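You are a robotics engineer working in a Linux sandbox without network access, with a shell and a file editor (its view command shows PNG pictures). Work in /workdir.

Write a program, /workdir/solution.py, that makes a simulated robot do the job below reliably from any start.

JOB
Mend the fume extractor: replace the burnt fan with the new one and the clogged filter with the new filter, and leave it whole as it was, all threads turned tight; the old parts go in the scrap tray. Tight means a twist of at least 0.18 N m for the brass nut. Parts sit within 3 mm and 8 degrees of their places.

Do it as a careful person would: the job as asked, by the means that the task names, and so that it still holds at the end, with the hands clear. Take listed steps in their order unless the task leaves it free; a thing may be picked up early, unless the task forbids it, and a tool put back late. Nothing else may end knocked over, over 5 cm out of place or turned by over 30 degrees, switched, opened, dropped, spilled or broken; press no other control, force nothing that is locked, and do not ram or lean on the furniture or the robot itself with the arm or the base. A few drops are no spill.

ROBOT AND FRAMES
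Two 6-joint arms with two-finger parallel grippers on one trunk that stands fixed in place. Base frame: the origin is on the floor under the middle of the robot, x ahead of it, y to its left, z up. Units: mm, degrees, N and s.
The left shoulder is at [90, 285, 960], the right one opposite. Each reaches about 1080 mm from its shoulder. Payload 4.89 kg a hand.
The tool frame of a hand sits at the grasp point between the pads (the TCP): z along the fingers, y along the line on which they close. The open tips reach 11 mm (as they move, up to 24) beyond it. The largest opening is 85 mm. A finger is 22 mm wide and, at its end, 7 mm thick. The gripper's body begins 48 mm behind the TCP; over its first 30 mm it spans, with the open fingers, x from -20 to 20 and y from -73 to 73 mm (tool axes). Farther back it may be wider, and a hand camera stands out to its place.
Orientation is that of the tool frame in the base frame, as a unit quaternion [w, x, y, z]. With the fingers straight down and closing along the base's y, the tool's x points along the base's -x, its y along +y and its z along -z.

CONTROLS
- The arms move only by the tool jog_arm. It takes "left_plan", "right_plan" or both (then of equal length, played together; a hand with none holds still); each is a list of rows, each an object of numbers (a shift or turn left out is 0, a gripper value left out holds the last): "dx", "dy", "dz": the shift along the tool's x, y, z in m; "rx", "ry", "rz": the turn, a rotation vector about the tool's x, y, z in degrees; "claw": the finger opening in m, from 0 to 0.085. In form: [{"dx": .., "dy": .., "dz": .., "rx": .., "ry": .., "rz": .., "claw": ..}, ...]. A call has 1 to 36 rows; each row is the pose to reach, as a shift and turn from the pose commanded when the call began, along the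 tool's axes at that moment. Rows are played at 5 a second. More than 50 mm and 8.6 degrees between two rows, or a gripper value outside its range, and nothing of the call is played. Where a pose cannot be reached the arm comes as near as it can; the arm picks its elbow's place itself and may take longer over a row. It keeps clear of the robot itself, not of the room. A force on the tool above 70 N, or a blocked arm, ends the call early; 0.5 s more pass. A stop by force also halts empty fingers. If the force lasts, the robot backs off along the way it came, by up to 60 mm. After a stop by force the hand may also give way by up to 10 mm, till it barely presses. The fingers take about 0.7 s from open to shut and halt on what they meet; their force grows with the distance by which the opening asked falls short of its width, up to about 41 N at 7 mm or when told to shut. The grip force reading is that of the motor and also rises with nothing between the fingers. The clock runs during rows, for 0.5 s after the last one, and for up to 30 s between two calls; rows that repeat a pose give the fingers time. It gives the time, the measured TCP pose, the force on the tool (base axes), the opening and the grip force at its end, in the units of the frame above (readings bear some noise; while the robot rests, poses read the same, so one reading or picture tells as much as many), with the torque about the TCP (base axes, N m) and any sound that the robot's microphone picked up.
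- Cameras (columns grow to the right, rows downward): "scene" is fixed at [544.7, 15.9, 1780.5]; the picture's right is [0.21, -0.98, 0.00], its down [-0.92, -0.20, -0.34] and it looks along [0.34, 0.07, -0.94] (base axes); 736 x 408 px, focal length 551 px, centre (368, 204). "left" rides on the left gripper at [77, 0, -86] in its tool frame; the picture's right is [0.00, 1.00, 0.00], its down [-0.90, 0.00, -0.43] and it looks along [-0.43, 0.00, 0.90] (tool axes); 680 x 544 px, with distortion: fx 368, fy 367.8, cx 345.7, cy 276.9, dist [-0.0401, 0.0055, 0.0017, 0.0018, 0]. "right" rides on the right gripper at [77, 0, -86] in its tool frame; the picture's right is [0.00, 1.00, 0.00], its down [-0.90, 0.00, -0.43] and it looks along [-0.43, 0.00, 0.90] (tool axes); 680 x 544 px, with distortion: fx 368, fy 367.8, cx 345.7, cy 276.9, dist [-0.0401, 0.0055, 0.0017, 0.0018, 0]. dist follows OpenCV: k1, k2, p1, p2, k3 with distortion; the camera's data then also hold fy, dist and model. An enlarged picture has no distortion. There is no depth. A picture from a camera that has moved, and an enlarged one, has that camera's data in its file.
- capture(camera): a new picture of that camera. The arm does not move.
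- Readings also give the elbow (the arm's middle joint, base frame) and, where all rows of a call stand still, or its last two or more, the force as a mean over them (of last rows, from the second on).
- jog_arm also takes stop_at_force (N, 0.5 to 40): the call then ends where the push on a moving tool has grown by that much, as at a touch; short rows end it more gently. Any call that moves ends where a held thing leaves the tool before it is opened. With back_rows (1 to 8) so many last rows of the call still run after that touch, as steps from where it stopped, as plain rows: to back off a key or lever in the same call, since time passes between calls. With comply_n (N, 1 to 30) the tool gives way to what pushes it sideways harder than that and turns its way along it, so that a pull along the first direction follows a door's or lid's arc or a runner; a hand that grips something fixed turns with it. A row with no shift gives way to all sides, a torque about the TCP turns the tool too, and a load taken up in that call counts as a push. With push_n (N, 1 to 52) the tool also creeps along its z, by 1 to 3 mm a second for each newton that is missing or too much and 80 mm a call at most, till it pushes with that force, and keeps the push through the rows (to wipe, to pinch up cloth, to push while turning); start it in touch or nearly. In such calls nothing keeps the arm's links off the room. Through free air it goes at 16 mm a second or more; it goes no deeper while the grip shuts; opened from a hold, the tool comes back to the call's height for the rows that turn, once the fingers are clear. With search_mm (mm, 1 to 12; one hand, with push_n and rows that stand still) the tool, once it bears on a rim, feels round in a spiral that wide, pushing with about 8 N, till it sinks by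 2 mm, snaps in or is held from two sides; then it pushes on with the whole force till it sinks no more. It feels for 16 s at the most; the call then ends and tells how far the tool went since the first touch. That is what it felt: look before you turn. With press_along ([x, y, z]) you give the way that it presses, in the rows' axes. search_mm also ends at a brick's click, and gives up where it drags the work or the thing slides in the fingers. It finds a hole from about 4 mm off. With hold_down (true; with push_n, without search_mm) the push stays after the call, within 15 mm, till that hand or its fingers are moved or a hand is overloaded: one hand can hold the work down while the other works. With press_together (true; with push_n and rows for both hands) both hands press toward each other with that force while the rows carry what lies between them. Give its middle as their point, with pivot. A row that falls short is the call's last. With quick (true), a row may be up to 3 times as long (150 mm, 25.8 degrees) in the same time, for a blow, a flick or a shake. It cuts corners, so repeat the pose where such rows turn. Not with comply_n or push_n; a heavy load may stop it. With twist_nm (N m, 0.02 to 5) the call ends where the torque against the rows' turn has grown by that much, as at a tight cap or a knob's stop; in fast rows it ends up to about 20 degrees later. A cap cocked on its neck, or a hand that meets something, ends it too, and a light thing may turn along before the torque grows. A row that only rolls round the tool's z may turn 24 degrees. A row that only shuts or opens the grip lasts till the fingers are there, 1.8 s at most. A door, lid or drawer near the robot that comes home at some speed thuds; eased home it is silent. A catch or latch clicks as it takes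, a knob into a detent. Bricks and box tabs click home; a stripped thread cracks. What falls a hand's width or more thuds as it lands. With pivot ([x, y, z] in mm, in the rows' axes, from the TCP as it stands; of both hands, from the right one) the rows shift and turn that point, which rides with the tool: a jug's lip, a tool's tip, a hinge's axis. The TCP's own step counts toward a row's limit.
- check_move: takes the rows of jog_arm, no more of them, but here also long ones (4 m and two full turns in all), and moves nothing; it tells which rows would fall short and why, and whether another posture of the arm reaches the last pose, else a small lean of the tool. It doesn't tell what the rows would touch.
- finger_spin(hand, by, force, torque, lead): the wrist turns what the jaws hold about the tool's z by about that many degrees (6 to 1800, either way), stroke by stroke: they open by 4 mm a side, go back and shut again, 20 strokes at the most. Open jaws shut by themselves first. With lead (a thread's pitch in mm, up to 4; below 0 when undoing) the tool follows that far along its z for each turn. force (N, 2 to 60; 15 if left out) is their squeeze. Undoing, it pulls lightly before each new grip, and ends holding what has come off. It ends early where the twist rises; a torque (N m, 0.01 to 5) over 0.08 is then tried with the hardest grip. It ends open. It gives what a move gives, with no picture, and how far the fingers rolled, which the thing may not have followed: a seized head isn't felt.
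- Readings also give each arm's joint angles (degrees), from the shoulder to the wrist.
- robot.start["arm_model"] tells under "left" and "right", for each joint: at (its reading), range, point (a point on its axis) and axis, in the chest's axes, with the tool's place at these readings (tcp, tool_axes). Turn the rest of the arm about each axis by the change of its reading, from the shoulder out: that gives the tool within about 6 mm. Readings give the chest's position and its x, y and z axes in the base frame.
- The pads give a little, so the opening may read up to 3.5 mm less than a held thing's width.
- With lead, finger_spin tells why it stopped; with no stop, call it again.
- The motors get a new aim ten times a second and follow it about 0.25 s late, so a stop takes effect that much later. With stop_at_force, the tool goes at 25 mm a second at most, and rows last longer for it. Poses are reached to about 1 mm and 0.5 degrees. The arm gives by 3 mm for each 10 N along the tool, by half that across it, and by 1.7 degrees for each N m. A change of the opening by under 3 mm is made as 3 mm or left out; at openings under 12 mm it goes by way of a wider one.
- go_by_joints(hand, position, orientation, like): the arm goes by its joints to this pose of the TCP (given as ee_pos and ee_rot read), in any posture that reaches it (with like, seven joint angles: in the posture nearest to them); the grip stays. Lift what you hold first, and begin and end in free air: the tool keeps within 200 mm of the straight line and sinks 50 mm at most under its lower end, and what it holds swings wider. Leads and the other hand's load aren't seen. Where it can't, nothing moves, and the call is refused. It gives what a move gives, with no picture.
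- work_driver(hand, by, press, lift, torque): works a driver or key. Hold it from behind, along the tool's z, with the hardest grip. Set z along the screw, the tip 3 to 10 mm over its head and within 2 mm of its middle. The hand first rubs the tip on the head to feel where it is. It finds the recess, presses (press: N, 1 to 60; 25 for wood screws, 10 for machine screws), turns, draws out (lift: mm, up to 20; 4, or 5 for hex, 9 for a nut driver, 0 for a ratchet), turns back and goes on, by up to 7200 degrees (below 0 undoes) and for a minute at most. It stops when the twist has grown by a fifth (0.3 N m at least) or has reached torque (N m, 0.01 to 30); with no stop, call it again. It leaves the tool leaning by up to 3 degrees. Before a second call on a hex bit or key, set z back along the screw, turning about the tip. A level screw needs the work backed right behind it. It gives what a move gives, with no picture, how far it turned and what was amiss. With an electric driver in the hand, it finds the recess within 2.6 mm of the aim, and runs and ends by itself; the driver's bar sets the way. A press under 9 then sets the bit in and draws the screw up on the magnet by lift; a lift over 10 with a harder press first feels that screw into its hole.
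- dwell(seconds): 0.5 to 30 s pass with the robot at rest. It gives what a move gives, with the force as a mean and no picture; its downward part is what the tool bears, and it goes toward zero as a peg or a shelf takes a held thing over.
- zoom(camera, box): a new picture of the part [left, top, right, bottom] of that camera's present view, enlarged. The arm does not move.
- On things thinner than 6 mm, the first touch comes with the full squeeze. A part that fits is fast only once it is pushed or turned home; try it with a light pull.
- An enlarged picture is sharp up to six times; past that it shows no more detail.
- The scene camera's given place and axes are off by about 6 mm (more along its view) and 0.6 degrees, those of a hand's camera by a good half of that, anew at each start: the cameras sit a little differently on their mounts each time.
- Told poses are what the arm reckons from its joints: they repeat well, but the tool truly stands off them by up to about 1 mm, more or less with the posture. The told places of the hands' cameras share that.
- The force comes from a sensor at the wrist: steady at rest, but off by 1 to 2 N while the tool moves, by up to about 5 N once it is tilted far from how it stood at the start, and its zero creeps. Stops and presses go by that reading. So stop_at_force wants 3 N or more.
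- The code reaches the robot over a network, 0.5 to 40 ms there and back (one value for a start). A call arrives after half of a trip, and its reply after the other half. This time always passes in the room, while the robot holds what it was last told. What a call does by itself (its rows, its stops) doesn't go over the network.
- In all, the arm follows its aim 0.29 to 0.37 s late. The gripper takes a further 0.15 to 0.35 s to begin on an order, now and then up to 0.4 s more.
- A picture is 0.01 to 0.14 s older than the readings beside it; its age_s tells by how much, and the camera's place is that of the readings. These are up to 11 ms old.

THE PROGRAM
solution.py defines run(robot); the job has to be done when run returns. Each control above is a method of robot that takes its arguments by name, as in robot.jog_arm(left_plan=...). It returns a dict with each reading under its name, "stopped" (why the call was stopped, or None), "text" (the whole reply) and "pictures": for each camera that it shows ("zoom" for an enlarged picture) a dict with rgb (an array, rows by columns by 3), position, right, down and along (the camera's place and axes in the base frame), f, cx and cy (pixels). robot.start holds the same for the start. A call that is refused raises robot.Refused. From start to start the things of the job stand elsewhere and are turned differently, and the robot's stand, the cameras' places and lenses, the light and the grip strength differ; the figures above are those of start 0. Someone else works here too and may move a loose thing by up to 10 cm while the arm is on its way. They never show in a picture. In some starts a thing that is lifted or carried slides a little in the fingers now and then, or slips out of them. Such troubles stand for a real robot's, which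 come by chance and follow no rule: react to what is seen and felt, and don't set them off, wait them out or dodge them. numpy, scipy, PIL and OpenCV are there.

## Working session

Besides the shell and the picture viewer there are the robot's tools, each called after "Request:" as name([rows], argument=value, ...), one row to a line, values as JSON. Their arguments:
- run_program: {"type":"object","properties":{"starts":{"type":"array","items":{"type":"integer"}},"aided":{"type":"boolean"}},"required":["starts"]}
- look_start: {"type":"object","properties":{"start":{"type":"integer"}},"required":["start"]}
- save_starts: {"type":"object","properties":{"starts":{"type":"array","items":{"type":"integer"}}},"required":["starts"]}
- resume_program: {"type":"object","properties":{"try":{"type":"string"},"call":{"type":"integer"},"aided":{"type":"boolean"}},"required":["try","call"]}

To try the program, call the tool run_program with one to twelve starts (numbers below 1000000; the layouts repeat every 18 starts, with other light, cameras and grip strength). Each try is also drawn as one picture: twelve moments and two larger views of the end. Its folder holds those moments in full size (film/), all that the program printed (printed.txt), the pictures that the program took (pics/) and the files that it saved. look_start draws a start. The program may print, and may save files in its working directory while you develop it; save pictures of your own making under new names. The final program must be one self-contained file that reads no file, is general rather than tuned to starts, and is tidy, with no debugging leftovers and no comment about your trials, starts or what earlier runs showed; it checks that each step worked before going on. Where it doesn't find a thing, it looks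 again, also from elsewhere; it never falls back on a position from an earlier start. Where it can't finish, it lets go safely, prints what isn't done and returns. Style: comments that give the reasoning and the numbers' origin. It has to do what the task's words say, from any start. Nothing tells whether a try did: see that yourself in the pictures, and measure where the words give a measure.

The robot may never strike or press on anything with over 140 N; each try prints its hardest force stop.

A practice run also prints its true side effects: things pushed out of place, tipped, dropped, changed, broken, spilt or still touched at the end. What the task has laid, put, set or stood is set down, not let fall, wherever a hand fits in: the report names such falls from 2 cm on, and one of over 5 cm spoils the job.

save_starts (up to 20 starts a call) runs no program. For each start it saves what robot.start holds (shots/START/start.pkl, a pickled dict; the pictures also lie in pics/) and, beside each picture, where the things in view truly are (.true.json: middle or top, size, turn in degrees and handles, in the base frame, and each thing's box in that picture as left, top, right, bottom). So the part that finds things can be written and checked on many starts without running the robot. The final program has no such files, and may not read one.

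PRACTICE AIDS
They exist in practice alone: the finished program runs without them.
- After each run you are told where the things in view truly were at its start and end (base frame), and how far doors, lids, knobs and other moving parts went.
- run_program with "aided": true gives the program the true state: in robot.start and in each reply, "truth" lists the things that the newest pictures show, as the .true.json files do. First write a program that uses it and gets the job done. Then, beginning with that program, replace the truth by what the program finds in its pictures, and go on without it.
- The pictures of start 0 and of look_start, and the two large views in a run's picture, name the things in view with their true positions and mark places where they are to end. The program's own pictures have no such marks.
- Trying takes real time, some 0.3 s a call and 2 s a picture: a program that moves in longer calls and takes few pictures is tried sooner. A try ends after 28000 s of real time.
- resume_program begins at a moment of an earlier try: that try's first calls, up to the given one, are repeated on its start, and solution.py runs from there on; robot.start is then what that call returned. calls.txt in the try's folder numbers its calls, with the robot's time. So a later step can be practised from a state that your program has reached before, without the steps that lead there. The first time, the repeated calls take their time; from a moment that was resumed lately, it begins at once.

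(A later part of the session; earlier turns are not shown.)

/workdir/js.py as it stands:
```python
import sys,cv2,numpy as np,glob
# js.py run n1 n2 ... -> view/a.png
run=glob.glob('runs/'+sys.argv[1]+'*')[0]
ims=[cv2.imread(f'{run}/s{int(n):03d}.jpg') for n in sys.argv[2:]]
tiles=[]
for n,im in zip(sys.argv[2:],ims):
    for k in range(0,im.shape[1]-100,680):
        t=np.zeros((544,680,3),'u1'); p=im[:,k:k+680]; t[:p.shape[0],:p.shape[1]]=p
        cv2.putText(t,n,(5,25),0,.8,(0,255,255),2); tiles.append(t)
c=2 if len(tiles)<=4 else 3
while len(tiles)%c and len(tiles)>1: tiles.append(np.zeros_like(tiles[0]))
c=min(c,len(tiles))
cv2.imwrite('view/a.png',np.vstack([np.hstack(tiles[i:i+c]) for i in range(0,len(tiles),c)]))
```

Request:
run_program(starts=[0,9,12,6])

```text
start 0: the program ran to its end; ended at 2136 s after 712 calls; force stops 0; side effects: none; picture: runs/021_start0/film.png
truly, at the start (base frame, mm): new fan middle [777.0, 346.0, 772.0], turned -139.0 degrees; fan duct middle [867.0, 50.0, 825.0], turned -90.0 degrees; new filter middle [899.0, 231.0, 770.0], turned -99.0 degrees; intake grille middle [867.0, 50.0, 853.0], turned -90.0 degrees; brass nut middle [867.0, 95.0, 866.0], turned -90.0 degrees; brass nut middle [867.0, 5.0, 866.0], turned -90.0 degrees; burnt fan middle [867.0, 50.0, 808.0], turned -90.0 degrees; clogged filter middle [867.0, 50.0, 840.0], turned -90.0 degrees; scrap top [887.0, -220.0, 766.0], turned -90.0 degrees; blue press top middle [831.0, -443.0, 850.0], turned to 0.0 degrees (shut 0.0, open 20.0); gel bottle cap middle [831.0, -443.0, 836.0], turned 154.0 degrees; rechargeable battery middle [987.0, 301.0, 778.0], turned 21.0 degrees; circuit board middle [1005.0, 445.0, 757.0], turned -90.0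 degrees; rechargeable battery middle [987.0, 265.0, 778.0], turned 58.0 degrees; hand gel bottle middle [831.0, -443.0, 794.0], turned 154.0 degrees; scrap tray middle [887.0, -220.0, 774.0], turned -90.0 degrees
truly, at the end (base frame, mm): new fan middle [867.0, 50.0, 808.0], turned -178.0 degrees; fan duct middle [867.0, 50.0, 825.0], turned -88.0 degrees; new filter middle [867.0, 50.0, 840.0], turned -88.0 degrees; intake grille middle [867.0, 50.0, 853.0], turned -88.0 degrees; brass nut middle [865.0, 95.0, 866.0], turned -79.0 degrees; brass nut middle [868.0, 5.0, 866.0], turned -59.0 degrees; burnt fan middle [888.0, -290.0, 776.0], turned -180.0 degrees; clogged filter middle [888.0, -183.0, 774.0], turned -90.0 degrees; scrap top [887.0, -220.0, 766.0], turned -90.0 degrees; blue press top middle [831.0, -443.0, 850.0], turned to 0.0 degrees (shut 0.0, open 20.0); gel bottle cap middle [831.0, -443.0, 836.0], turned 154.0 degrees
truly, parts that move: blue press top turns from 0 (shut) to 20 (open) degrees: 0 at the start, 0 to 0 on the way, 0 at the end
Trying again: the first nut cannot be put anywhere as it is held.
Trying again: the second nut cannot be put anywhere as it is held.
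Trying again: the clogged filter did not come to rest where it should.
Trying again: the burnt fan did not come to rest where it should.
Trying again: the scrap tray is not where it was.
Trying again: the burnt fan is not where it was.
Trying again: the grille slipped out of the fingers.
The extractor is mended.

start 9: the program ran to its end; ended at 2345 s after 752 calls; force stops 0; side effects: none; picture: runs/021_start9/film.png
truly, at the start (base frame, mm): new fan middle [922.0, 198.0, 769.0], turned -30.0 degrees; fan duct middle [817.0, 100.0, 825.0], turned -90.0 degrees; new filter middle [841.0, 425.0, 770.0], turned -114.0 degrees; intake grille middle [817.0, 100.0, 853.0], turned -90.0 degrees; brass nut middle [817.0, 145.0, 866.0], turned -90.0 degrees; brass nut middle [817.0, 55.0, 866.0], turned -90.0 degrees; burnt fan middle [817.0, 100.0, 808.0], turned -90.0 degrees; clogged filter middle [817.0, 100.0, 840.0], turned -90.0 degrees; scrap top [837.0, -170.0, 766.0], turned -90.0 degrees; gel bottle cap middle [781.0, -393.0, 836.0], turned 154.0 degrees; hand gel bottle middle [781.0, -393.0, 794.0], turned 154.0 degrees; scrap tray middle [837.0, -170.0, 774.0], turned -90.0 degrees
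truly, at the end (base frame, mm): new fan middle [817.0, 99.0, 808.0], turned -89.0 degrees; fan duct middle [817.0, 98.0, 825.0], turned -89.0 degrees; new filter middle [817.0, 98.0, 840.0], turned -89.0 degrees; intake grille middle [817.0, 98.0, 853.0], turned -89.0 degrees; brass nut middle [816.0, 144.0, 866.0], turned -165.0 degrees; brass nut middle [818.0, 54.0, 866.0], turned -107.0 degrees; burnt fan middle [837.0, -239.0, 776.0], turned 180.0 degrees; clogged filter middle [837.0, -149.0, 774.0], turned -90.0 degrees; scrap top [837.0, -170.0, 766.0], turned -90.0 degrees; blue press top middle [781.0, -393.0, 850.0], turned to 0.0 degrees (shut 0.0, open 20.0); gel bottle cap middle [781.0, -393.0, 836.0], turned 154.0 degrees; hand gel bottle middle [781.0, -393.0, 794.0], turned 154.0 degrees
truly, parts that move: test button slides from 0 (shut) to 2 (open) mm: -0 at the start, -0 to -0 on the way, -0 at the end; blue press top turns from 0 (shut) to 20 (open) degrees: 0 at the start, 0 to 0 on the way, 0 at the end
Trying again: the first nut cannot be put anywhere as it is held.
Trying again: the second nut cannot be put anywhere as it is held.
Trying again: the second nut cannot be put anywhere as it is held.
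Trying again: the second nut cannot be put anywhere as it is held.
Trying again: the second nut cannot be put anywhere as it is held.
Trying again: the scrap tray is not where it was.
Trying again: the burnt fan did not come to rest where it should.
Trying again: the scrap tray is not where it was.
The extractor is mended.

start 12: the program ran to its end; ended at 3341 s after 1384 calls; force stops 0; side effects: none; picture: runs/021_start12/film.png
truly, at the start (base frame, mm): new fan middle [866.0, -6.0, 771.0], turned -128.0 degrees; fan duct middle [767.0, -100.0, 825.0], turned -90.0 degrees; new filter middle [788.0, 181.0, 770.0], turned 101.0 degrees; intake grille middle [767.0, -100.0, 853.0], turned -90.0 degrees; brass nut middle [767.0, -55.0, 866.0], turned -90.0 degrees; brass nut middle [767.0, -145.0, 866.0], turned -90.0 degrees; burnt fan middle [767.0, -100.0, 808.0], turned -90.0 degrees; clogged filter middle [767.0, -100.0, 840.0], turned -90.0 degrees; scrap top [787.0, -370.0, 766.0], turned -90.0 degrees; circuit board middle [905.0, 295.0, 757.0], turned -90.0 degrees; rechargeable battery middle [887.0, 151.0, 778.0], turned 21.0 degrees; blue press top middle [731.0, -593.0, 850.0], turned to 0.0 degrees (shut 0.0, open 20.0); rechargeable battery middle [887.0, 115.0, 778.0], turned 58.0 degrees; gel bottle cap middle [731.0, -593.0, 836.0], turned 154.0 degrees; rechargeable battery middle [923.0, 151.0, 778.0], turned -90.0 degrees; rechargeable battery middle [887.0, 79.0, 778.0], turned 95.0 degrees
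truly, at the end (base frame, mm): new fan middle [766.0, -101.0, 808.0], turned 180.0 degrees; fan duct middle [766.0, -100.0, 825.0], turned -90.0 degrees; new filter middle [766.0, -100.0, 840.0], turned 90.0 degrees; intake grille middle [767.0, -100.0, 853.0], turned -90.0 degrees; brass nut middle [767.0, -55.0, 866.0], turned -38.0 degrees; brass nut middle [766.0, -145.0, 866.0], turned -119.0 degrees; burnt fan middle [787.0, -439.0, 776.0], turned 179.0 degrees; clogged filter middle [786.0, -333.0, 774.0], turned 90.0 degrees; scrap top [788.0, -370.0, 766.0], turned -90.0 degrees; blue press top middle [731.0, -593.0, 850.0], turned to 0.0 degrees (shut 0.0, open 20.0); gel bottle cap middle [731.0, -593.0, 836.0], turned 154.0 degrees; hand gel bottle middle [731.0, -593.0, 794.0], turned 154.0 degrees
truly, parts that move: blue press top turns from 0 (shut) to 20 (open) degrees: 0 at the start, 0 to 0 on the way, 0 at the end
Trying again: the clogged filter did not come to rest where it should.
Trying again: the clogged filter did not come to rest where it should.
Trying again: the clogged filter did not come to rest where it should.
Trying again: the clogged filter did not come to rest where it should.
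Trying again: the clogged filter did not come to rest where it should.
Trying again: the clogged filter did not come to rest where it should.
Trying again: the clogged filter did not come to rest where it should.
Trying again: the clogged filter did not come to rest where it should.
Trying again: the scrap tray is not where it was.
Trying again: the clogged filter did not come to rest where it should.
Trying again: the clogged filter is not where it was.
Trying again: the burnt fan did not come to rest where it should.
Trying again: the burnt fan did not come to rest where it should.
Trying again: the burnt fan did not come to rest where it should.
Trying again: the burnt fan did not come to rest where it should.
Trying again: the burnt fan slipped out of the fingers.
Trying again: the right arm did not arrive: stopped in row 4 (right hand): the held thing left the tool; the commanded pose is now the measured one.
Trying again: the burnt fan did not come to rest where it should.
Trying again: the burnt fan did not come to rest where it should.
Trying again: the burnt fan did not come to rest where it should.
Trying again: the burnt fan did not come to rest where it should.
Trying again: the scrap tray is not where it was.
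Trying again: the grille slipped out of the fingers.
The extractor is mended.

start 6: the program ran to its end; ended at 1678 s after 557 calls; force stops 0; side effects: none; picture: runs/021_start6/film.png
truly, at the start (base frame, mm): new fan middle [551.0, -93.0, 772.0], turned 2.0 degrees; fan duct middle [667.0, -100.0, 825.0], turned -90.0 degrees; new filter middle [579.0, 83.0, 770.0], turned -97.0 degrees; intake grille middle [667.0, -100.0, 853.0], turned -90.0 degrees; brass nut middle [667.0, -55.0, 866.0], turned -90.0 degrees; brass nut middle [667.0, -145.0, 866.0], turned -90.0 degrees; burnt fan middle [667.0, -100.0, 808.0], turned -90.0 degrees; clogged filter middle [667.0, -100.0, 840.0], turned -90.0 degrees; scrap top [687.0, -370.0, 766.0], turned -90.0 degrees; blue press top middle [631.0, -593.0, 850.0], turned to 0.0 degrees (shut 0.0, open 20.0); gel bottle cap middle [631.0, -593.0, 836.0], turned 154.0 degrees; scrap tray middle [687.0, -370.0, 774.0], turned -90.0 degrees; hand gel bottle middle [631.0, -593.0, 794.0], turned 154.0 degrees; extractor case middle [667.0, -100.0, 816.0], turned -90.0 degrees; project board middle [632.0, -100.0, 756.0], turned -90.0 degrees; rechargeable battery middle [787.0, 79.0, 778.0], turned 95.0 degrees
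truly, at the end (base frame, mm): new fan middle [667.0, -100.0, 808.0], turned 0.0 degrees; fan duct middle [667.0, -101.0, 825.0], turned -90.0 degrees; new filter middle [666.0, -100.0, 840.0], turned -89.0 degrees; intake grille middle [666.0, -100.0, 853.0], turned -89.0 degrees; brass nut middle [666.0, -55.0, 866.0], turned 35.0 degrees; brass nut middle [667.0, -145.0, 866.0], turned -76.0 degrees; burnt fan middle [685.0, -442.0, 776.0], turned -180.0 degrees; clogged filter middle [687.0, -353.0, 774.0], turned -90.0 degrees; scrap top [687.0, -370.0, 766.0], turned -90.0 degrees; blue press top middle [631.0, -593.0, 850.0], turned to 0.0 degrees (shut 0.0, open 20.0); gel bottle cap middle [631.0, -593.0, 836.0], turned 154.0 degrees; hand gel bottle middle [631.0, -593.0, 794.0], turned 154.0 degrees; scrap tray middle [687.0, -370.0, 774.0], turned -90.0 degrees
truly, parts that move: blue press top turns from 0 (shut) to 20 (open) degrees: 0 at the start, 0 to 0 on the way, 0 at the end
Trying again: the scrap tray is not where it was.
Trying again: the duct is not where it was.
The extractor is mended.
```

```bash
cd /workdir; for d in runs/021*; do echo $d; grep -E "=====|!!!!!|BAD.*track|track.*BAD|off seat" $d/log.txt | cut -c1-150; done
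```

```text
runs/021_start0
===== survey [] 15:30:24 cpu 0
===== park ['first nut'] 15:31:54 cpu 25
!!!!! Trying again: the first nut cannot be put anywhere as it is held.
===== park ['second nut'] 15:35:34 cpu 37
!!!!! Trying again: the second nut cannot be put anywhere as it is held.
===== park ['grille'] 15:40:44 cpu 50
===== scrap ['clogged filter'] 15:41:08 cpu 55
!!!!! Trying again: the clogged filter did not come to rest where it should.
===== park ['duct'] 15:42:07 cpu 70
===== scrap ['burnt fan'] 15:42:31 cpu 75
!!!!! Trying again: the burnt fan did not come to rest where it should.
   #164 track red 210 [ 893.9 -227.1  774.7] y90.7 t0.0 s0.52 n43 c0.66 BAD | from [ 887.7 -235.6  774.7]
!!!!! Trying again: the scrap tray is not where it was.
   #178 track white 160 [867.6  51.7 780.7] y91.2 t0.0 s0.86 n38 c0.78 BAD | from [866.5  49.5 780.7]
   #186 track blue 50 [779.3 345.8 772.4] y40.9 t0.0 s0.96 n27 c0.14 BAD | from [777.3 345.9 772.4]
   #189 track brown 50 [ 762.8 -272.3  772.3] y2.1 t0.0 s0.24 n42 c0.25 BAD | from [ 766.8 -236.7  772.3]
!!!!! Trying again: the burnt fan is not where it was.
   #199 track yellow 26 None s0.00 n0 c0.00 BAD | from [764.6   2.4 770.1]
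===== fit ['new fan'] 15:44:40 cpu 110
  off seat [ 0.5 -0.1  0.8]
===== fit ['duct'] 15:45:07 cpu 115
   #245 track white 160 [866.9  50.  780.7] y91.3 t0.0 s0.80 n36 c0.78 BAD | from [866.8  49.5 780.7]
  off seat [0.6 0.2 0.3]
===== fit ['new filter'] 15:46:00 cpu 127
  off seat [0.5 0.4 0.6]
===== fit ['grille'] 15:46:25 cpu 133
!!!!! Trying again: the grille slipped out of the fingers.
  off seat [0.5 0.4 0.3]
===== screw_on ['first nut'] 15:47:17 cpu 147
  off seat [1.4 7.1 1.1]
===== screw_on ['second nut'] 15:49:37 cpu 157
  off seat [1.1 6.5 0.1]
===== check_scrap [] 15:52:47 cpu 169
===== clear_hands [] 15:52:53 cpu 170
!!!!! The extractor is mended.
runs/021_start12
===== survey [] 15:30:24 cpu 0
===== park ['first nut'] 15:31:56 cpu 27
===== park ['second nut'] 15:34:20 cpu 32
===== park ['grille'] 15:37:30 cpu 37
===== scrap ['clogged filter'] 15:37:56 cpu 42
!!!!! Trying again: the clogged filter did not come to rest where it should.
!!!!! Trying again: the clogged filter did not come to rest where it should.
   #115 track yellow 26 None s0.00 n0 c0.00 BAD | from [764.8  35.1 770.8]
   #116 track yellow 26 [764.3  35.6 770.8] y75.0 t0.0 s0.54 n39 c1.00 BAD | from [764.8  35.1 770.8]
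!!!!! Trying again: the clogged filter did not come to rest where it should.
   #143 track yellow 26 None s0.00 n0 c0.00 BAD | from [764.6  35.4 769.9]
!!!!! Trying again: the clogged filter did not come to rest where it should.
   #164 track yellow 26 None s0.00 n0 c0.00 BAD | from [ 659.2 -146.6  770.8]
   #174 track white 112 None s0.00 n0 c0.00 BAD | from [786.8 181.3 771.2]
!!!!! Trying again: the clogged filter did not come to rest where it should.
   #199 track yellow 26 None s0.00 n0 c0.00 BAD | from [763.9  36.5 769.9]
!!!!! Trying again: the clogged filter did not come to rest where it should.
   #218 track tan 112 [ 659.9 -263.1  770.5] y89.9 t0.0 s0.81 n29 c0.58 BAD | from [ 660.7 -262.9  770.5]
   #232 track white 112 None s0.00 n0 c0.00 BAD | from [786.8 181.1 771.2]
!!!!! Trying again: the clogged filter did not come to rest where it should.
   #249 track yellow 26 None s0.00 n0 c0.00 BAD | from [ 660.4 -145.5  769.7]
   #259 track white 112 None s0.00 n0 c0.00 BAD | from [787.3 181.3 771.2]
!!!!! Trying again: the clogged filter did not come to rest where it should.
   #277 track tan 112 None s0.00 n0 c0.00 BAD | from [ 662.8 -264.7  770.9]
   #291 track white 112 None s0.00 n0 c0.00 BAD | from [787.3 181.3 771.2]
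   #300 track red 210 [ 789.  -368.3  772.1] y-90.5 t2.7 s0.53 n69 c0.71 BAD | from [ 789.1 -369.   772.1]
!!!!! Trying again: the scrap tray is not where it was.
   #311 track yellow 26 None s0.00 n0 c0.00 BAD | from [ 660.3 -145.3  769.8]
   #321 track white 112 None s0.00 n0 c0.00 BAD | from [787.6 181.3 771.2]
!!!!! Trying again: the clogged filter did not come to rest where it should.
   #343 track yellow 26 None s0.00 n0 c0.00 BAD | from [763.6  36.3 769.9]
   #352 track tan 112 [ 661.3 -264.5  770.1] y-89.6 t0.0 s0.54 n99 c1.00 BAD | from [ 661.7 -264.7  770.1]
!!!!! Trying again: the clogged filter is not where it was.
   #359 track yellow 26 None s0.00 n0 c0.00 BAD | from [ 659.1 -145.6  769.8]
   #369 track white 112 None s0.00 n0 c0.00 BAD | from [786.7 181.  771.2]
===== park ['duct'] 15:47:00 cpu 199
===== scrap ['burnt fan'] 15:47:21 cpu 204
!!!!! Trying again: the burnt fan did not come to rest where it should.
!!!!! Trying again: the burnt fan did not come to rest where it should.
   #418 track yellow 26 None s0.00 n0 c0.00 BAD | from [ 660.4 -145.5  769.8]
   #430 track white 112 None s0.00 n0 c0.00 BAD | from [787.3 181.  771.2]
!!!!! Trying again: the burnt fan did not come to rest where it should.
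   #454 track brown 50 None s0.00 n0 c0.00 BAD | from [661.9 -69.4 772.6]
   #463 track white 112 [786.2 181.7 771.3] y-78.5 t0.0 s1.00 n26 c0.45 BAD | from [787.2 180.9 771.2]
!!!!! Trying again: the burnt fan did not come to rest where it should.
   #481 track yellow 26 None s0.00 n0 c0.00 BAD | from [ 659.2 -145.6  769.7]
   #493 track white 112 None s0.00 n0 c0.00 BAD | from [787.3 181.1 771.2]
!!!!! Trying again: the burnt fan slipped out of the fingers.
!!!!! Trying again: the right arm did not arrive: stopped in row 4 (right hand): the held thing left the tool; the commanded pose is now the measured 
   #513 track brown 50 None s0.00 n0 c0.00 BAD | from [659.2 -69.3 772.2]
   #522 track white 112 [780.4 179.5 771.2] y-80.7 t0.0 s0.78 n18 c0.38 BAD | from [787.3 181.  771.2]
!!!!! Trying again: the burnt fan did not come to rest where it should.
   #540 track yellow 26 None s0.00 n0 c0.00 BAD | from [ 659.2 -146.1  770.2]
   #552 track white 112 None s0.00 n0 c0.00 BAD | from [787.2 181.3 771.2]
!!!!! Trying again: the burnt fan did not come to rest where it should.
   #573 track yellow 26 None s0.00 n0 c0.00 BAD | from [ 660.5 -145.6  770. ]
   #585 track white 112 None s0.00 n0 c0.00 BAD | from [787.2 181.2 771.2]
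!!!!! Trying again: the burnt fan did not come to rest where it should.
   #609 track brown 50 None s0.00 n0 c0.00 BAD | from [661.4 -70.6 772.6]
   #618 track white 112 [785.7 181.7 771.2] y-78.7 t0.0 s1.00 n23 c0.39 BAD | from [787.2 181.2 771.2]
!!!!! Trying again: the burnt fan did not come to rest where it should.
   #636 track yellow 26 None s0.00 n0 c0.00 BAD | from [ 659.1 -146.   770.4]
   #648 track white 112 None s0.00 n0 c0.00 BAD | from [787.4 181.  771.2]
   #660 track red 210 [ 787.9 -365.   771.6] y-90.3 t1.4 s0.48 n36 c1.00 BAD | from [ 789.7 -369.6  771.6]
!!!!! Trying again: the scrap tray is not where it was.
===== fit ['new fan'] 15:56:53 cpu 341
  off seat [ 0.2 -0.5  0.2]
===== fit ['duct'] 15:57:22 cpu 347
  off seat [0.3 0.1 0.7]
===== fit ['new filter'] 15:57:54 cpu 353
  off seat [0.5 0.1 0.4]
===== fit ['grille'] 15:58:25 cpu 359
!!!!! Trying again: the grille slipped out of the fingers.
  off seat [ 0.2 -0.1  0.3]
===== screw_on ['first nut'] 15:59:14 cpu 370
  off seat [1.1 7.  0.2]
===== screw_on ['second nut'] 16:02:09 cpu 380
  off seat [0.7 6.6 0.4]
===== check_scrap [] 16:05:02 cpu 390
===== clear_hands [] 16:05:06 cpu 391
!!!!! The extractor is mended.
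runs/021_start6
===== survey [] 15:30:23 cpu 0
===== park ['first nut'] 15:31:55 cpu 27
===== park ['second nut'] 15:34:44 cpu 33
===== park ['grille'] 15:37:51 cpu 39
===== scrap ['clogged filter'] 15:38:15 cpu 44
===== park ['duct'] 15:38:42 cpu 49
===== scrap ['burnt fan'] 15:39:07 cpu 54
   #115 track red 210 [ 693.5 -377.3  774.7] y91.2 t0.0 s0.47 n36 c0.36 BAD | from [ 687.2 -389.8  774.8]
!!!!! Trying again: the scrap tray is not where it was.
===== fit ['new fan'] 15:40:17 cpu 66
  off seat [ 0.5 -0.3  0.4]
===== fit ['duct'] 15:40:43 cpu 72
   #144 track yellow 112 [682.  153.7 769.8] y91.0 t0.0 s0.14 n23 c0.19 BAD | from [682.3 153.5 769.8]
!!!!! Trying again: the duct is not where it was.
  off seat [0.3 0.6 0.3]
===== fit ['new filter'] 15:41:29 cpu 83
  off seat [0.2 0.4 0.3]
===== fit ['grille'] 15:41:54 cpu 89
  off seat [0.4 0.6 0.8]
===== screw_on ['first nut'] 15:42:20 cpu 95
  off seat [1.3 7.1 0.4]
===== screw_on ['second nut'] 15:44:58 cpu 107
  off seat [0.9 7.2 0.3]
  off seat [1.2 7.1 1.2]
===== check_scrap [] 15:47:50 cpu 121
===== clear_hands [] 15:47:54 cpu 122
!!!!! The extractor is mended.
runs/021_start9
===== survey [] 15:30:24 cpu 0
===== park ['first nut'] 15:31:50 cpu 25
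!!!!! Trying again: the first nut cannot be put anywhere as it is held.
===== park ['second nut'] 15:34:55 cpu 35
!!!!! Trying again: the second nut cannot be put anywhere as it is held.
!!!!! Trying again: the second nut cannot be put anywhere as it is held.
   #113 track blue 50 None s0.00 n0 c0.00 BAD | from [921.6 198.  769.5]
!!!!! Trying again: the second nut cannot be put anywhere as it is held.
   #135 track blue 50 None s0.00 n0 c0.00 BAD | from [923.4 197.9 769.5]
!!!!! Trying again: the second nut cannot be put anywhere as it is held.
   #157 track blue 50 None s0.00 n0 c0.00 BAD | from [923.5 198.  769.5]
===== park ['grille'] 15:43:28 cpu 77
===== scrap ['clogged filter'] 15:43:51 cpu 82
   #190 track red 210 [ 839.6 -177.8  773.3] y-87.9 t2.7 s0.48 n41 c0.64 BAD | from [ 834.8 -170.8  773.3]
!!!!! Trying again: the scrap tray is not where it was.
===== park ['duct'] 15:45:17 cpu 102
===== scrap ['burnt fan'] 15:45:40 cpu 106
!!!!! Trying again: the burnt fan did not come to rest where it should.
   #233 track red 210 [ 844.9 -176.8  774.3] y-90.3 t0.8 s0.80 n66 c0.33 BAD | from [ 836.1 -187.8  774.3]
!!!!! Trying again: the scrap tray is not where it was.
   #252 track yellow 112 [707.7 260.5 769.6] y91.2 t0.0 s0.39 n62 c0.50 BAD | from [708.7 261.1 769.6]
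===== fit ['new fan'] 15:47:24 cpu 129
  off seat [ 0.4 -0.3  0.3]
===== fit ['duct'] 15:47:50 cpu 134
  off seat [0.4 0.3 0.2]
===== fit ['new filter'] 15:48:14 cpu 140
  off seat [0.4 0.4 0.2]
===== fit ['grille'] 15:48:40 cpu 145
  off seat [0.3 0.1 0.2]
===== screw_on ['first nut'] 15:49:05 cpu 152
  off seat [0.5 6.6 0.3]
===== screw_on ['second nut'] 15:52:47 cpu 163
  off seat [0.5 6.7 0.3]
===== check_scrap [] 15:55:32 cpu 173
===== clear_hands [] 15:55:37 cpu 174
!!!!! The extractor is mended.
```

```bash
cd /workdir && grep -B9 -A8 -m1 "cannot be put" runs/021_start0/log.txt | cut -c1-190; echo ......; grep -B4 -A2 "second nut cannot be put" runs/021_start9/log.txt | cut -c1-190 | head -30; echo; for s in 0 9 12 6; do echo start $s; grep -E "red 210" runs/021_start$s/log.txt | grep -v spot | cut -c1-130 | head -9; done
```

```text
   #55 track yellow 26 [867.2  94.7 872.3] y90.1 t0.1 s0.99 n71 c1.00  | from [867.4  94.6 872.6]
374s l creep [866.9  94.7 897.6] w 37.8 F [0.4, -0.5, -0.2]  
375s l creep [867.5  94.9 895.2] w 37.8 F [0.5, -0.1, 0.3]  
377s l reach_for_nut [867.4  94.5 892. ] w 37.8 F [0.7, -0.2, 0.6]  
395s l spin [867.2  94.5 897.3] w 25.4 F [0.3, -0.3, -0.6] it has come off its thread and is still held ['fingers rolled: -180.0', 'strokes: 2', 'stopped: it has come off its thread and is s
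   moment [0.04, 0.04, 0.0] ['stopped', 'text', 't', 'fingers rolled', 'strokes', 'pictures']
396s l grip [867.3  94.5 897.2] w 25.4 F [0.3, -0.3, -0.6]  
398s l lift [867.4  94.6 903.8] w 25.4 F [0.1, -0.2, -0.8]  
   #56 check_grip yellow 26 [ 0.1 -0.2 19.5] y-132.9 t179.5 s1.00 n54 c1.00  | from [-0.3 -0.1 19.7]
!!!!! Trying again: the first nut cannot be put anywhere as it is held.
400s l unload [866.9  95.  892.4] w 25.4 F [-1.9, 0.2, 0.3] stopped in row 7 (left hand): the force on the tool changed  
402s l grip [867.1  94.9 892.7] w 35.9 F [0.5, -0.6, 0.4]  
403s l release [867.8  94.7 917.7] w 35.9 F [0.2, -0.3, -0.3]  
   #57 spot yellow 26 [851.4 135.3 762.7] y-18.7 t0.0 s0.49 n35 c0.98 BAD | from [832.3 134.2 770.1]
   #58 spot yellow 26 [846.9 130.4 789.6] y-74.8 t39.0 s0.54 n39 c1.00 BAD | from [829.2 141.2 768.8]
   #59 confirm yellow 26 [855.6 130.2 770.8] y-90.6 t77.3 s0.64 n29 c0.00 BAD | from [846.9 130.4 789.6]
   #60 spot yellow 26 [866.9  94.8 872.6] y-112.2 t1.0 s0.89 n64 c1.00  | from [866.3  92.  870.2]
   #61 spot yellow 26 [866.7  95.2 871.8] y172.2 t1.5 s0.90 n65 c1.00  | from [852.4 118.6 806.4]
......
   moment [0.12, -0.08, 0.0] ['stopped', 'text', 't', 'fingers rolled', 'strokes', 'pictures']
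712s l grip [816.1  54.2 897.7] w 25.5 F [-0.4, -0.6, -1.4]  
714s l lift [816.1  54.1 903.7] w 25.5 F [-0.2, -0.5, -1.8]  
   #87 check_grip yellow 26 [ 0.6  0.2 19.3] y-139.3 t178.2 s1.00 n54 c1.00  | from [ 0.  -0.1 19.7]
!!!!! Trying again: the second nut cannot be put anywhere as it is held.
716s l unload [815.9  54.  892.3] w 25.5 F [-0.2, -0.3, 0.4] stopped in row 8 (left hand): the force on the tool changed  
718s l grip [815.8  54.  892.3] w 36.5 F [-0.4, -0.5, -0.3]  
--
   moment [0.06, -0.1, 0.01] ['stopped', 'text', 't', 'fingers rolled', 'strokes', 'pictures']
786s l grip [816.3  54.4 897.6] w 25.5 F [-0.6, -0.4, -1.2]  
788s l lift [816.1  54.3 904. ] w 25.5 F [-0.4, -0.2, -1.0]  
   #100 check_grip yellow 26 [ 0.6  0.1 19.4] y-28.9 t179.6 s1.00 n53 c1.00  | from [ 0.3 -0.4 20.3]
!!!!! Trying again: the second nut cannot be put anywhere as it is held.
790s l unload [816.2  54.1 892.3] w 25.5 F [0.2, -0.6, 0.6] stopped in row 7 (left hand): the force on the tool changed  
792s l grip [816.2  54.1 892.3] w 36.5 F [-0.1, -0.7, -0.1]  
--
   moment [0.06, -0.1, 0.0] ['stopped', 'text', 't', 'fingers rolled', 'strokes', 'pictures']
897s l grip [815.9  53.5 898.1] w 26.0 F [-0.6, -0.7, -1.0]  
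899s l lift [816.   53.6 904.5] w 26.0 F [-0.2, -0.1, -1.1]  
   #122 check_grip yellow 26 [ 0.6  0.1 20.5] y51.5 t179.7 s1.00 n54 c1.00  | from [-0.2  0.1 19.8]
!!!!! Trying again: the second nut cannot be put anywhere as it is held.
901s l unload [815.7  53.9 893.7] w 26.0 F [0.1, -0.1, 0.4] stopped in row 8 (left hand): the force on the tool changed  
903s l grip [815.7  53.8 893.6] w 35.5 F [-0.6, -0.3, 0.1]  
--
   moment [0.01, -0.02, 0.0] ['stopped', 'text', 't', 'fingers rolled', 'strokes', 'pictures']
1009s l grip [815.8  53.1 898. ] w 26.0 F [-0.1, 0.2, -1.1]  
1010s l lift [815.9  53.5 904.5] w 26.0 F [-0.5, -0.4, -1.1]  
   #144 check_grip yellow 26 [ 0.6  0.1 20.2] y130.0 t179.7 s1.00 n54 c1.00  | from [-0.7 -0.3 20. ]
!!!!! Trying again: the second nut cannot be put anywhere as it is held.
1013s l unload [815.8  53.6 893.3] w 26.0 F [-0.3, 0.4, 0.5] stopped in row 7 (left hand): the force on the tool changed  

start 0
   #20 confirm red 210 [ 888.  -220.7  774.8] y89.8 t0.4 s0.88 n333 c1.00  | from [ 888.  -221.   774.9]
   #124 track red 210 [ 887.4 -234.5  774.7] y89.7 t0.0 s1.00 n111 c1.00  | from [ 887.9 -220.7  774.7]
   #135 track red 210 [ 887.2 -220.   774.7] y89.6 t0.0 s0.84 n68 c1.00  | from [ 887.4 -234.5  774.7]
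   #153 track red 210 [ 887.7 -235.6  774.7] y89.8 t0.0 s1.00 n103 c0.74  | from [ 887.2 -220.   774.7]
   #164 track red 210 [ 893.9 -227.1  774.7] y90.7 t0.0 s0.52 n43 c0.66 BAD | from [ 887.7 -235.6  774.7]
   #166 confirm red 210 [ 887.9 -220.7  775.1] y89.7 t0.6 s0.94 n270 c1.00  | from [ 886.6 -218.2  768.6]
   #172 track red 210 [ 884.9 -221.   775. ] y89.7 t0.0 s0.75 n106 c0.78  | from [ 887.9 -220.6  775. ]
   #195 track red 210 [ 888.2 -223.5  775. ] y89.9 t0.0 s0.74 n126 c0.64  | from [ 884.9 -221.   775. ]
   #217 track red 210 [ 887.9 -223.6  775. ] y89.6 t0.0 s0.57 n47 c0.61  | from [ 888.2 -223.5  775. ]
start 9
   #20 confirm red 210 [ 836.5 -170.   773.3] y-89.8 t2.7 s0.73 n277 c1.00  | from [ 838.2 -166.9  750.2]
   #109 track red 210 [ 834.9 -170.8  773.3] y-89.9 t2.7 s0.84 n160 c1.00  | from [ 836.5 -170.   773.3]
   #131 track red 210 [ 835.  -170.9  773.3] y-89.9 t2.7 s0.87 n166 c1.00  | from [ 834.9 -170.8  773.3]
   #153 track red 210 [ 834.8 -170.8  773.3] y-89.9 t2.7 s0.86 n164 c1.00  | from [ 835.  -170.9  773.3]
   #190 track red 210 [ 839.6 -177.8  773.3] y-87.9 t2.7 s0.48 n41 c0.64 BAD | from [ 834.8 -170.8  773.3]
   #192 confirm red 210 [843.1 -85.7 783.2] y90.4 t10.2 s0.39 n73 c1.00 BAD | from [826.5 -43.4 769.6]
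   #194 confirm red 210 [ 836.4 -170.9  774.3] y90.2 t0.8 s0.92 n195 c1.00  | from [ 836.3 -170.6  774.8]
   #204 track red 210 [ 835.9 -186.6  774.3] y-90.2 t0.8 s0.90 n62 c1.00  | from [ 836.4 -170.9  774.3]
   #222 track red 210 [ 836.1 -187.8  774.3] y-90.2 t0.8 s0.79 n61 c0.87  | from [ 835.9 -186.6  774.3]
start 12
   #21 confirm red 210 [ 788.7 -368.6  772.2] y-89.7 t2.8 s0.86 n325 c1.00  | from [ 786.7 -370.2  775.2]
   #91 track red 210 [ 785.8 -391.8  772.2] y-89.8 t2.8 s0.82 n60 c1.00  | from [ 788.7 -368.6  772.2]
   #102 track red 210 [ 786.1 -372.8  772.2] y-89.7 t2.8 s0.72 n94 c1.00  | from [ 785.8 -391.8  772.2]
   #107 track red 210 [ 788.5 -368.   772.2] y-89.8 t2.8 s0.91 n172 c1.00  | from [ 786.1 -372.8  772.2]
   #130 track red 210 [ 786.1 -385.8  772.2] y-89.8 t2.8 s0.89 n70 c1.00  | from [ 788.5 -368.   772.2]
   #135 track red 210 [ 788.4 -368.1  772.2] y-89.7 t2.8 s0.91 n173 c1.00  | from [ 786.1 -385.8  772.2]
   #156 track red 210 [ 788.6 -364.3  772.2] y-89.8 t2.8 s0.80 n63 c1.00  | from [ 788.4 -368.1  772.2]
   #161 track red 210 [ 788.3 -369.4  772.2] y-89.7 t2.8 s0.91 n172 c1.00  | from [ 788.6 -364.3  772.2]
   #186 track red 210 [ 785.9 -365.   772.2] y-89.9 t2.8 s0.62 n82 c0.90  | from [ 788.3 -369.4  772.2]
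start 6
   #20 confirm red 210 [ 687.5 -370.8  774.8] y89.9 t0.2 s0.83 n316 c1.00  | from [ 687.4 -370.9  774.4]
   #97 track red 210 [ 687.2 -389.8  774.8] y89.9 t0.0 s0.93 n70 c1.00  | from [ 687.4 -370.8  774.8]
   #115 track red 210 [ 693.5 -377.3  774.7] y91.2 t0.0 s0.47 n36 c0.36 BAD | from [ 687.2 -389.8  774.8]
   #117 confirm red 210 [ 687.6 -370.7  775. ] y89.8 t1.1 s0.92 n267 c1.00  | from [ 688.6 -371.3  767.5]
   #127 track red 210 [ 686.8 -375.5  775. ] y90.4 t1.1 s0.69 n61 c0.56  | from [ 687.6 -370.7  775. ]
   #258 track red 210 [ 686.1 -370.7  775. ] y89.9 t1.1 s0.64 n121 c0.86  | from [ 686.8 -375.5  775. ]
```

```bash
cd /workdir && grep -B7 -m1 "did not come to rest" runs/021_start12/log.txt | cut -c1-190; echo ......;  grep -B7 -m2 "did not come to rest" runs/021_start0/log.txt | cut -c1-190; echo ...; grep -B8 -A3 "burnt fan slipped" runs/021_start12/log.txt | cut -c1-190
```

```text
   #89 check_grip tan 112 [-0.3  0.3 14. ] y-179.8 t179.9 s0.95 n147 c1.00  | from [-0.4  0.1 14.4]
   #90 check_grip tan 112 [-0.3  0.3 14. ] y-179.8 t179.9 s0.96 n148 c1.00  | from [-0.3  0.3 14. ]
   #91 track red 210 [ 785.8 -391.8  772.2] y-89.8 t2.8 s0.82 n60 c1.00  | from [ 788.7 -368.6  772.2]
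717s r set_down [ 786.  -354.9  812.2] w 56.2 F [0.2, -0.5, -0.6]  
719s r set_down [ 786.2 -354.7  790.7] w 56.2 F [0.0, -0.6, 1.3] stopped in row 10 (right hand): the force on the tool change 
   #92 check_grip tan 112 [-0.3  0.3 14. ] y-179.8 t179.8 s0.96 n148 c1.00  | from [-0.3  0.3 14. ]
722s r set_down [ 785.9 -354.7  815.2] w 56.2 F [0.2, -0.5, -0.6]  
!!!!! Trying again: the clogged filter did not come to rest where it should.
......
   #122 check_grip tan 112 [-0.  0. 17.] y-0.1 t162.6 s0.92 n147 c1.00  | from [-0.4 -0.1 17.4]
   #123 check_grip tan 112 [-0.1  0.  17.1] y-0.1 t162.6 s0.93 n149 c1.00  | from [-0.  0. 17.]
   #124 track red 210 [ 887.4 -234.5  774.7] y89.7 t0.0 s1.00 n111 c1.00  | from [ 887.9 -220.7  774.7]
988s r set_down [ 888.8 -277.   817.8] w 56.2 F [-0.7, 0.1, -1.0]  
989s r set_down [ 888.7 -276.6  811.1] w 56.2 F [-0.5, -0.3, -0.2] stopped in row 5 (right hand): the force on the tool changed 
   #125 check_grip tan 112 [-0.1  0.  17.1] y-0.0 t162.6 s0.93 n148 c1.00  | from [-0.1  0.  17.1]
991s r set_down [ 888.7 -276.7  835.7] w 56.2 F [-0.5, -0.4, -0.8]  
!!!!! Trying again: the clogged filter did not come to rest where it should.
--
   #151 check_grip brown 50 [-0.1 -0.  15. ] y0.4 t169.4 s0.98 n135 c0.92  | from [ 0.3  0.  14.6]
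   #152 check_grip brown 50 [-0.2 -0.1 15. ] y0.6 t169.2 s0.96 n132 c1.00  | from [-0.1 -0.  15. ]
   #153 track red 210 [ 887.7 -235.6  774.7] y89.8 t0.0 s1.00 n103 c0.74  | from [ 887.2 -220.   774.7]
1147s r set_down [ 886.3 -305.4  816.1] w 49.9 F [-1.3, 0.5, -0.7]  
1149s r set_down [ 886.4 -305.4  811.4] w 49.9 F [-1.1, 0.7, 0.8] stopped in row 4 (right hand): the force on the tool changed 
   #154 check_grip brown 50 [ 0.1 -0.  14.8] y0.5 t169.6 s0.93 n129 c0.92  | from [-0.2 -0.1 15. ]
1151s r set_down [ 886.2 -305.3  835.9] w 49.9 F [-1.4, -0.1, -1.1]  
!!!!! Trying again: the burnt fan did not come to rest where it should.
...
2015s r creep [659.4 -69.7 799.1] w 62.0 F [0.8, -0.2, -0.6]  
2016s r creep [659.7 -69.7 792.3] w 62.0 F [0.6, 0.4, -0.7]  
2018s r creep [659.4 -69.8 788.5] w 62.0 F [0.6, 0.6, -0.5]  
2019s r straddle [660.2 -68.9 786.6] w 62.0 F [0.7, 0.3, -0.3]  
   #501 track brown 50 [659.8 -69.6 772.7] y90.3 t0.0 s0.92 n155 c0.95  | from [659.7 -69.6 772.7]
   #502 track brown 50 [659.8 -69.2 773.2] y90.4 t0.2 s0.91 n153 c0.94  | from [659.8 -69.6 772.7]
2022s r grip [660.2 -68.9 786.9] w 49.9 F [1.1, 0.4, -0.5]  
2024s r lift [660.3 -68.8 806.3] w 0.0 F [-0.2, 0.2, 7.3] stopped in row 6 (right hand): the force on the tool changed 
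!!!!! Trying again: the burnt fan slipped out of the fingers.
2026s r recover [660.3 -68.7 824. ] w 0.0 F [0.5, 0.8, -0.7] stopped in row 4 (right hand): the held thing left the tool; 
!!!!! Trying again: the right arm did not arrive: stopped in row 4 (right hand): the held thing left the tool; the commanded pose is now the measured one.
2027s r recover [660.6 -68.6 848.5] w 0.0 F [0.0, 0.6, -0.9]  
```

```bash
cd /workdir && sed -n "/screw_on \['second nut/,\$p" runs/021_start6/log.txt | grep -v -E "moment" | cut -c1-150 | head -75; python js.py 021_start12 21 91 102 107
```

```text
===== screw_on ['second nut'] 15:44:58 cpu 107
  plan second nut cost 8.0 left 38 lean 0 1.7s
   #218 track yellow 26 [ 561.4 -174.8  770.3] y92.8 t0.0 s0.88 n63 c1.00  | from [ 561.4 -174.8  770.3]
   #219 track yellow 26 [ 561.3 -175.2  769.5] y90.5 t0.8 s0.88 n63 c1.00  | from [ 561.4 -174.8  770.3]
1351s l creep [ 561.9 -175.4  817.6] w 38.2 F [0.3, 0.3, 0.8]  
1353s l creep [ 561.8 -175.3  801.5] w 38.2 F [0.6, 0.1, 0.9]  
1354s l creep [ 561.8 -175.   794.3] w 38.2 F [0.3, 0.2, 1.4]  
1356s l creep [ 560.8 -174.5  791.4] w 38.2 F [0.3, 0.7, 1.0]  
1357s l straddle [ 561.8 -174.5  789.2] w 38.2 F [0.3, 0.7, 0.9]  
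   #220 track yellow 26 [ 561.3 -174.5  770.3] y62.8 t0.0 s0.94 n68 c1.00  | from [ 561.4 -174.8  770.3]
   #221 track yellow 26 [ 561.5 -174.   771.1] y62.8 t0.1 s0.94 n68 c1.00  | from [ 561.3 -174.5  770.3]
1359s l grip [ 561.8 -174.5  789.1] w 26.1 F [0.3, 0.7, 0.7]  
1361s l lift [ 561.8 -175.   804.2] w 26.1 F [0.7, 0.6, -0.4]  
   #222 check_grip yellow 26 [ 0.4 -0.2 17.9] y0.4 t179.7 s1.00 n54 c1.00  | from [-0.2 -0.5 18.8]
   #223 check_grip yellow 26 [ 0.6 -0.2 17.7] y0.4 t179.6 s0.98 n53 c1.00  | from [ 0.4 -0.2 17.9]
   #224 track white 160 [ 666.9 -100.8  781. ] y90.1 t0.0 s1.00 n60 c0.72  | from [ 666.2 -101.   781. ]
1368s l creep [ 667.6 -146.5  906.7] w 26.1 F [0.5, 0.3, 0.0]  
1369s l creep [ 666.8 -146.5  903.2] w 26.1 F [0.4, 0.5, 0.1]  
1370s l creep [ 666.7 -146.4  899.7] w 26.1 F [0.4, 0.3, 0.1]  
1372s l fit_on [ 667.7 -145.6  891.2] w 26.1 F [0.2, 0.8, 7.3]  
   #225 check_grip yellow 26 [ 0.6 -0.1 17.5] y0.4 t179.5 s1.00 n54 c1.00  | from [ 0.6 -0.2 17.7]
   #226 track white 160 [ 667.2 -100.9  781. ] y90.2 t0.1 s1.00 n57 c0.72  | from [ 666.9 -100.8  781. ]
  off seat [0.9 7.2 0.3]
1375s l grip [ 667.6 -145.5  891.2] w 36.7 F [0.6, 0.5, 1.0]  
1377s l release [ 667.5 -145.8  913.2] w 36.7 F [1.0, 0.5, 0.0]  
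   #227 track white 160 [ 664.  -101.2  781. ] y90.2 t0.1 s0.98 n63 c1.00  | from [ 667.2 -100.9  781. ]
   #228 track yellow 26 [ 667.  -146.4  871.9] y60.4 t0.2 s0.86 n62 c1.00  | from [ 664.7 -145.4  873.7]
   #229 track white 160 [ 664.  -100.9  781. ] y90.2 t0.1 s0.91 n62 c1.00  | from [ 664.  -101.2  781. ]
   #230 track yellow 26 [ 667.  -145.9  871.5] y60.4 t0.2 s0.86 n62 c1.00  | from [ 666.9 -146.1  871.9]
1381s l creep [ 667.4 -146.5  920. ] w 36.7 F [0.3, 0.6, 0.5]  
1383s l creep [ 667.5 -145.7  903.5] w 36.7 F [0.6, 0.1, 0.4]  
1384s l creep [ 666.3 -145.7  897.2] w 36.7 F [0.3, 0.3, 0.1]  
1386s l creep [ 667.7 -145.7  893.9] w 36.7 F [0.4, 0.5, 0.7]  
1387s l straddle [ 667.5 -145.8  892. ] w 36.7 F [0.8, 0.2, 0.7]  
   #231 track white 160 [ 664. -101.  781.] y90.2 t0.1 s0.98 n58 c0.73  | from [ 664.  -100.9  781. ]
   #232 track yellow 26 [ 667.3 -145.7  872.7] y60.4 t0.2 s0.99 n71 c1.00  | from [ 667.1 -146.   871.5]
1429s l spin [ 667.3 -145.9  897.9] w 26.1 F [0.8, 0.3, -0.2] it has come off its thread and is still held ['fingers rolled: -422.0', 'strokes: 6', 's
1430s l grip [ 667.3 -146.   897.8] w 26.1 F [0.8, 0.2, -0.3]  
1432s l lift [ 667.2 -146.   903.9] w 26.1 F [0.5, 0.8, -0.3]  
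   #233 check_grip yellow 26 [ 1.  -0.3 19.8] y2.2 t179.0 s1.00 n55 c1.00  | from [ 0.1 -0.2 19.3]
   #234 check_grip yellow 26 [ 0.9 -0.1 20.1] y3.7 t179.6 s0.94 n51 c1.00  | from [ 1.  -0.3 19.8]
   #235 track white 160 [ 667.2 -101.   781. ] y90.0 t0.1 s0.91 n83 c1.00  | from [ 664. -101.  781.]
1442s l creep [ 667.9 -146.   908.7] w 25.4 F [0.8, 0.3, 0.7]  
1444s l creep [ 667.8 -146.   905.4] w 25.4 F [0.3, 0.3, 0.7]  
1445s l creep [ 667.9 -145.9  903.2] w 25.4 F [0.6, 0.3, 0.5]  
1447s l fit_on [ 667.4 -146.   893.1] w 25.4 F [-0.8, 1.7, 5.9]  
   #236 check_grip yellow 26 [ 1.5 -0.3 19.4] y0.2 t178.5 s1.00 n53 c1.00  | from [ 0.9 -0.1 20.1]
   #237 track white 160 [ 667.1 -101.   781. ] y90.2 t0.1 s0.91 n84 c1.00  | from [ 667.2 -101.   781. ]
  off seat [1.2 7.1 1.2]
1449s l grip [ 667.4 -146.   893.2] w 36.3 F [0.7, 0.8, 0.5]  
1451s l release [ 667.5 -145.9  914.6] w 36.3 F [0.9, 0.4, 0.4]  
   #238 track white 160 [ 667.2 -101.   781. ] y90.2 t0.1 s0.89 n84 c1.00  | from [ 667.1 -101.   781. ]
   #239 track yellow 26 [ 667.  -146.2  872.8] y-176.5 t1.2 s0.88 n63 c1.00  | from [ 666.2 -146.4  873.7]
   #240 track white 160 [ 667.3 -101.1  781. ] y90.2 t0.1 s0.88 n84 c1.00  | from [ 667.2 -101.   781. ]
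   #241 track yellow 26 [ 667.  -146.4  872.7] y-176.5 t1.2 s0.88 n63 c1.00  | from [ 667.  -146.4  872.8]
1456s l creep [ 666.5 -146.   920.9] w 39.4 F [0.7, 0.1, 1.1]  
1458s l creep [ 667.5 -146.5  904.9] w 39.4 F [0.0, 0.2, 1.1]  
1459s l creep [ 667.5 -146.7  899. ] w 39.4 F [0.5, 0.6, 0.6]  
1460s l creep [ 666.8 -146.2  894.9] w 39.4 F [0.5, 0.7, 0.6]  
1462s l straddle [ 666.7 -146.1  892.8] w 39.4 F [0.6, 0.9, 0.9]  
   #242 track white 160 [ 667.3 -100.8  781. ] y90.2 t0.1 s0.90 n82 c1.00  | from [ 667.3 -101.1  781. ]
   #243 track yellow 26 [ 666.7 -146.1  873.1] y-176.5 t1.2 s0.94 n68 c1.00  | from [ 667.  -146.1  872.7]
1528s l spin [ 666.9 -146.3  890.6] w 38.2 F [0.4, 0.9, 0.4]  ['fingers rolled: 1090.0', 'strokes: 7']
1529s l grip [ 666.9 -146.3  890.6] w 38.2 F [0.5, 1.1, 0.5]  
   #244 track white 160 [ 667. -101.  781.] y90.1 t0.1 s0.91 n84 c1.00  | from [ 667.3 -100.8  781. ]
   #245 track yellow 26 [ 667.6 -146.2  869.6] y-176.6 t1.2 s0.92 n66 c1.00  | from [ 666.3 -146.3  873.1]
1531s l reach_for_nut [ 667.8 -146.2  889.5] w 38.2 F [0.6, 0.9, 1.2]  
   #246 track white 160 [ 666.6 -100.9  781. ] y90.0 t0.1 s0.91 n82 c1.00  | from [ 667. -101.  781.]
   #247 track yellow 26 [ 667.3 -146.1  869.6] y-176.6 t1.2 s0.90 n65 c1.00  | from [ 667.2 -146.   869.6]
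1533s l creep [ 667.9 -146.   894.8] w 38.2 F [0.6, 0.8, 0.7]  
1534s l creep [ 666.9 -146.1  891.7] w 38.2 F [0.8, 0.6, 0.6]  
1536s l reach_for_nut [ 666.9 -146.   889.7] w 38.2 F [0.1, 0.6, 1.0]  
1599s l spin [ 666.6 -146.2  887.6] w 38.2 F [0.8, 0.9, 1.1]  ['fingers rolled: 900.0', 'strokes: 6']
1600s l grip [ 666.6 -146.2  887.6] w 38.2 F [1.0, 0.9, 1.0]  
   #248 track white 160 [ 666.7 -101.1  781. ] y90.1 t0.1 s0.93 n85 c1.00  | from [ 666.6 -100.9  781. ]
```

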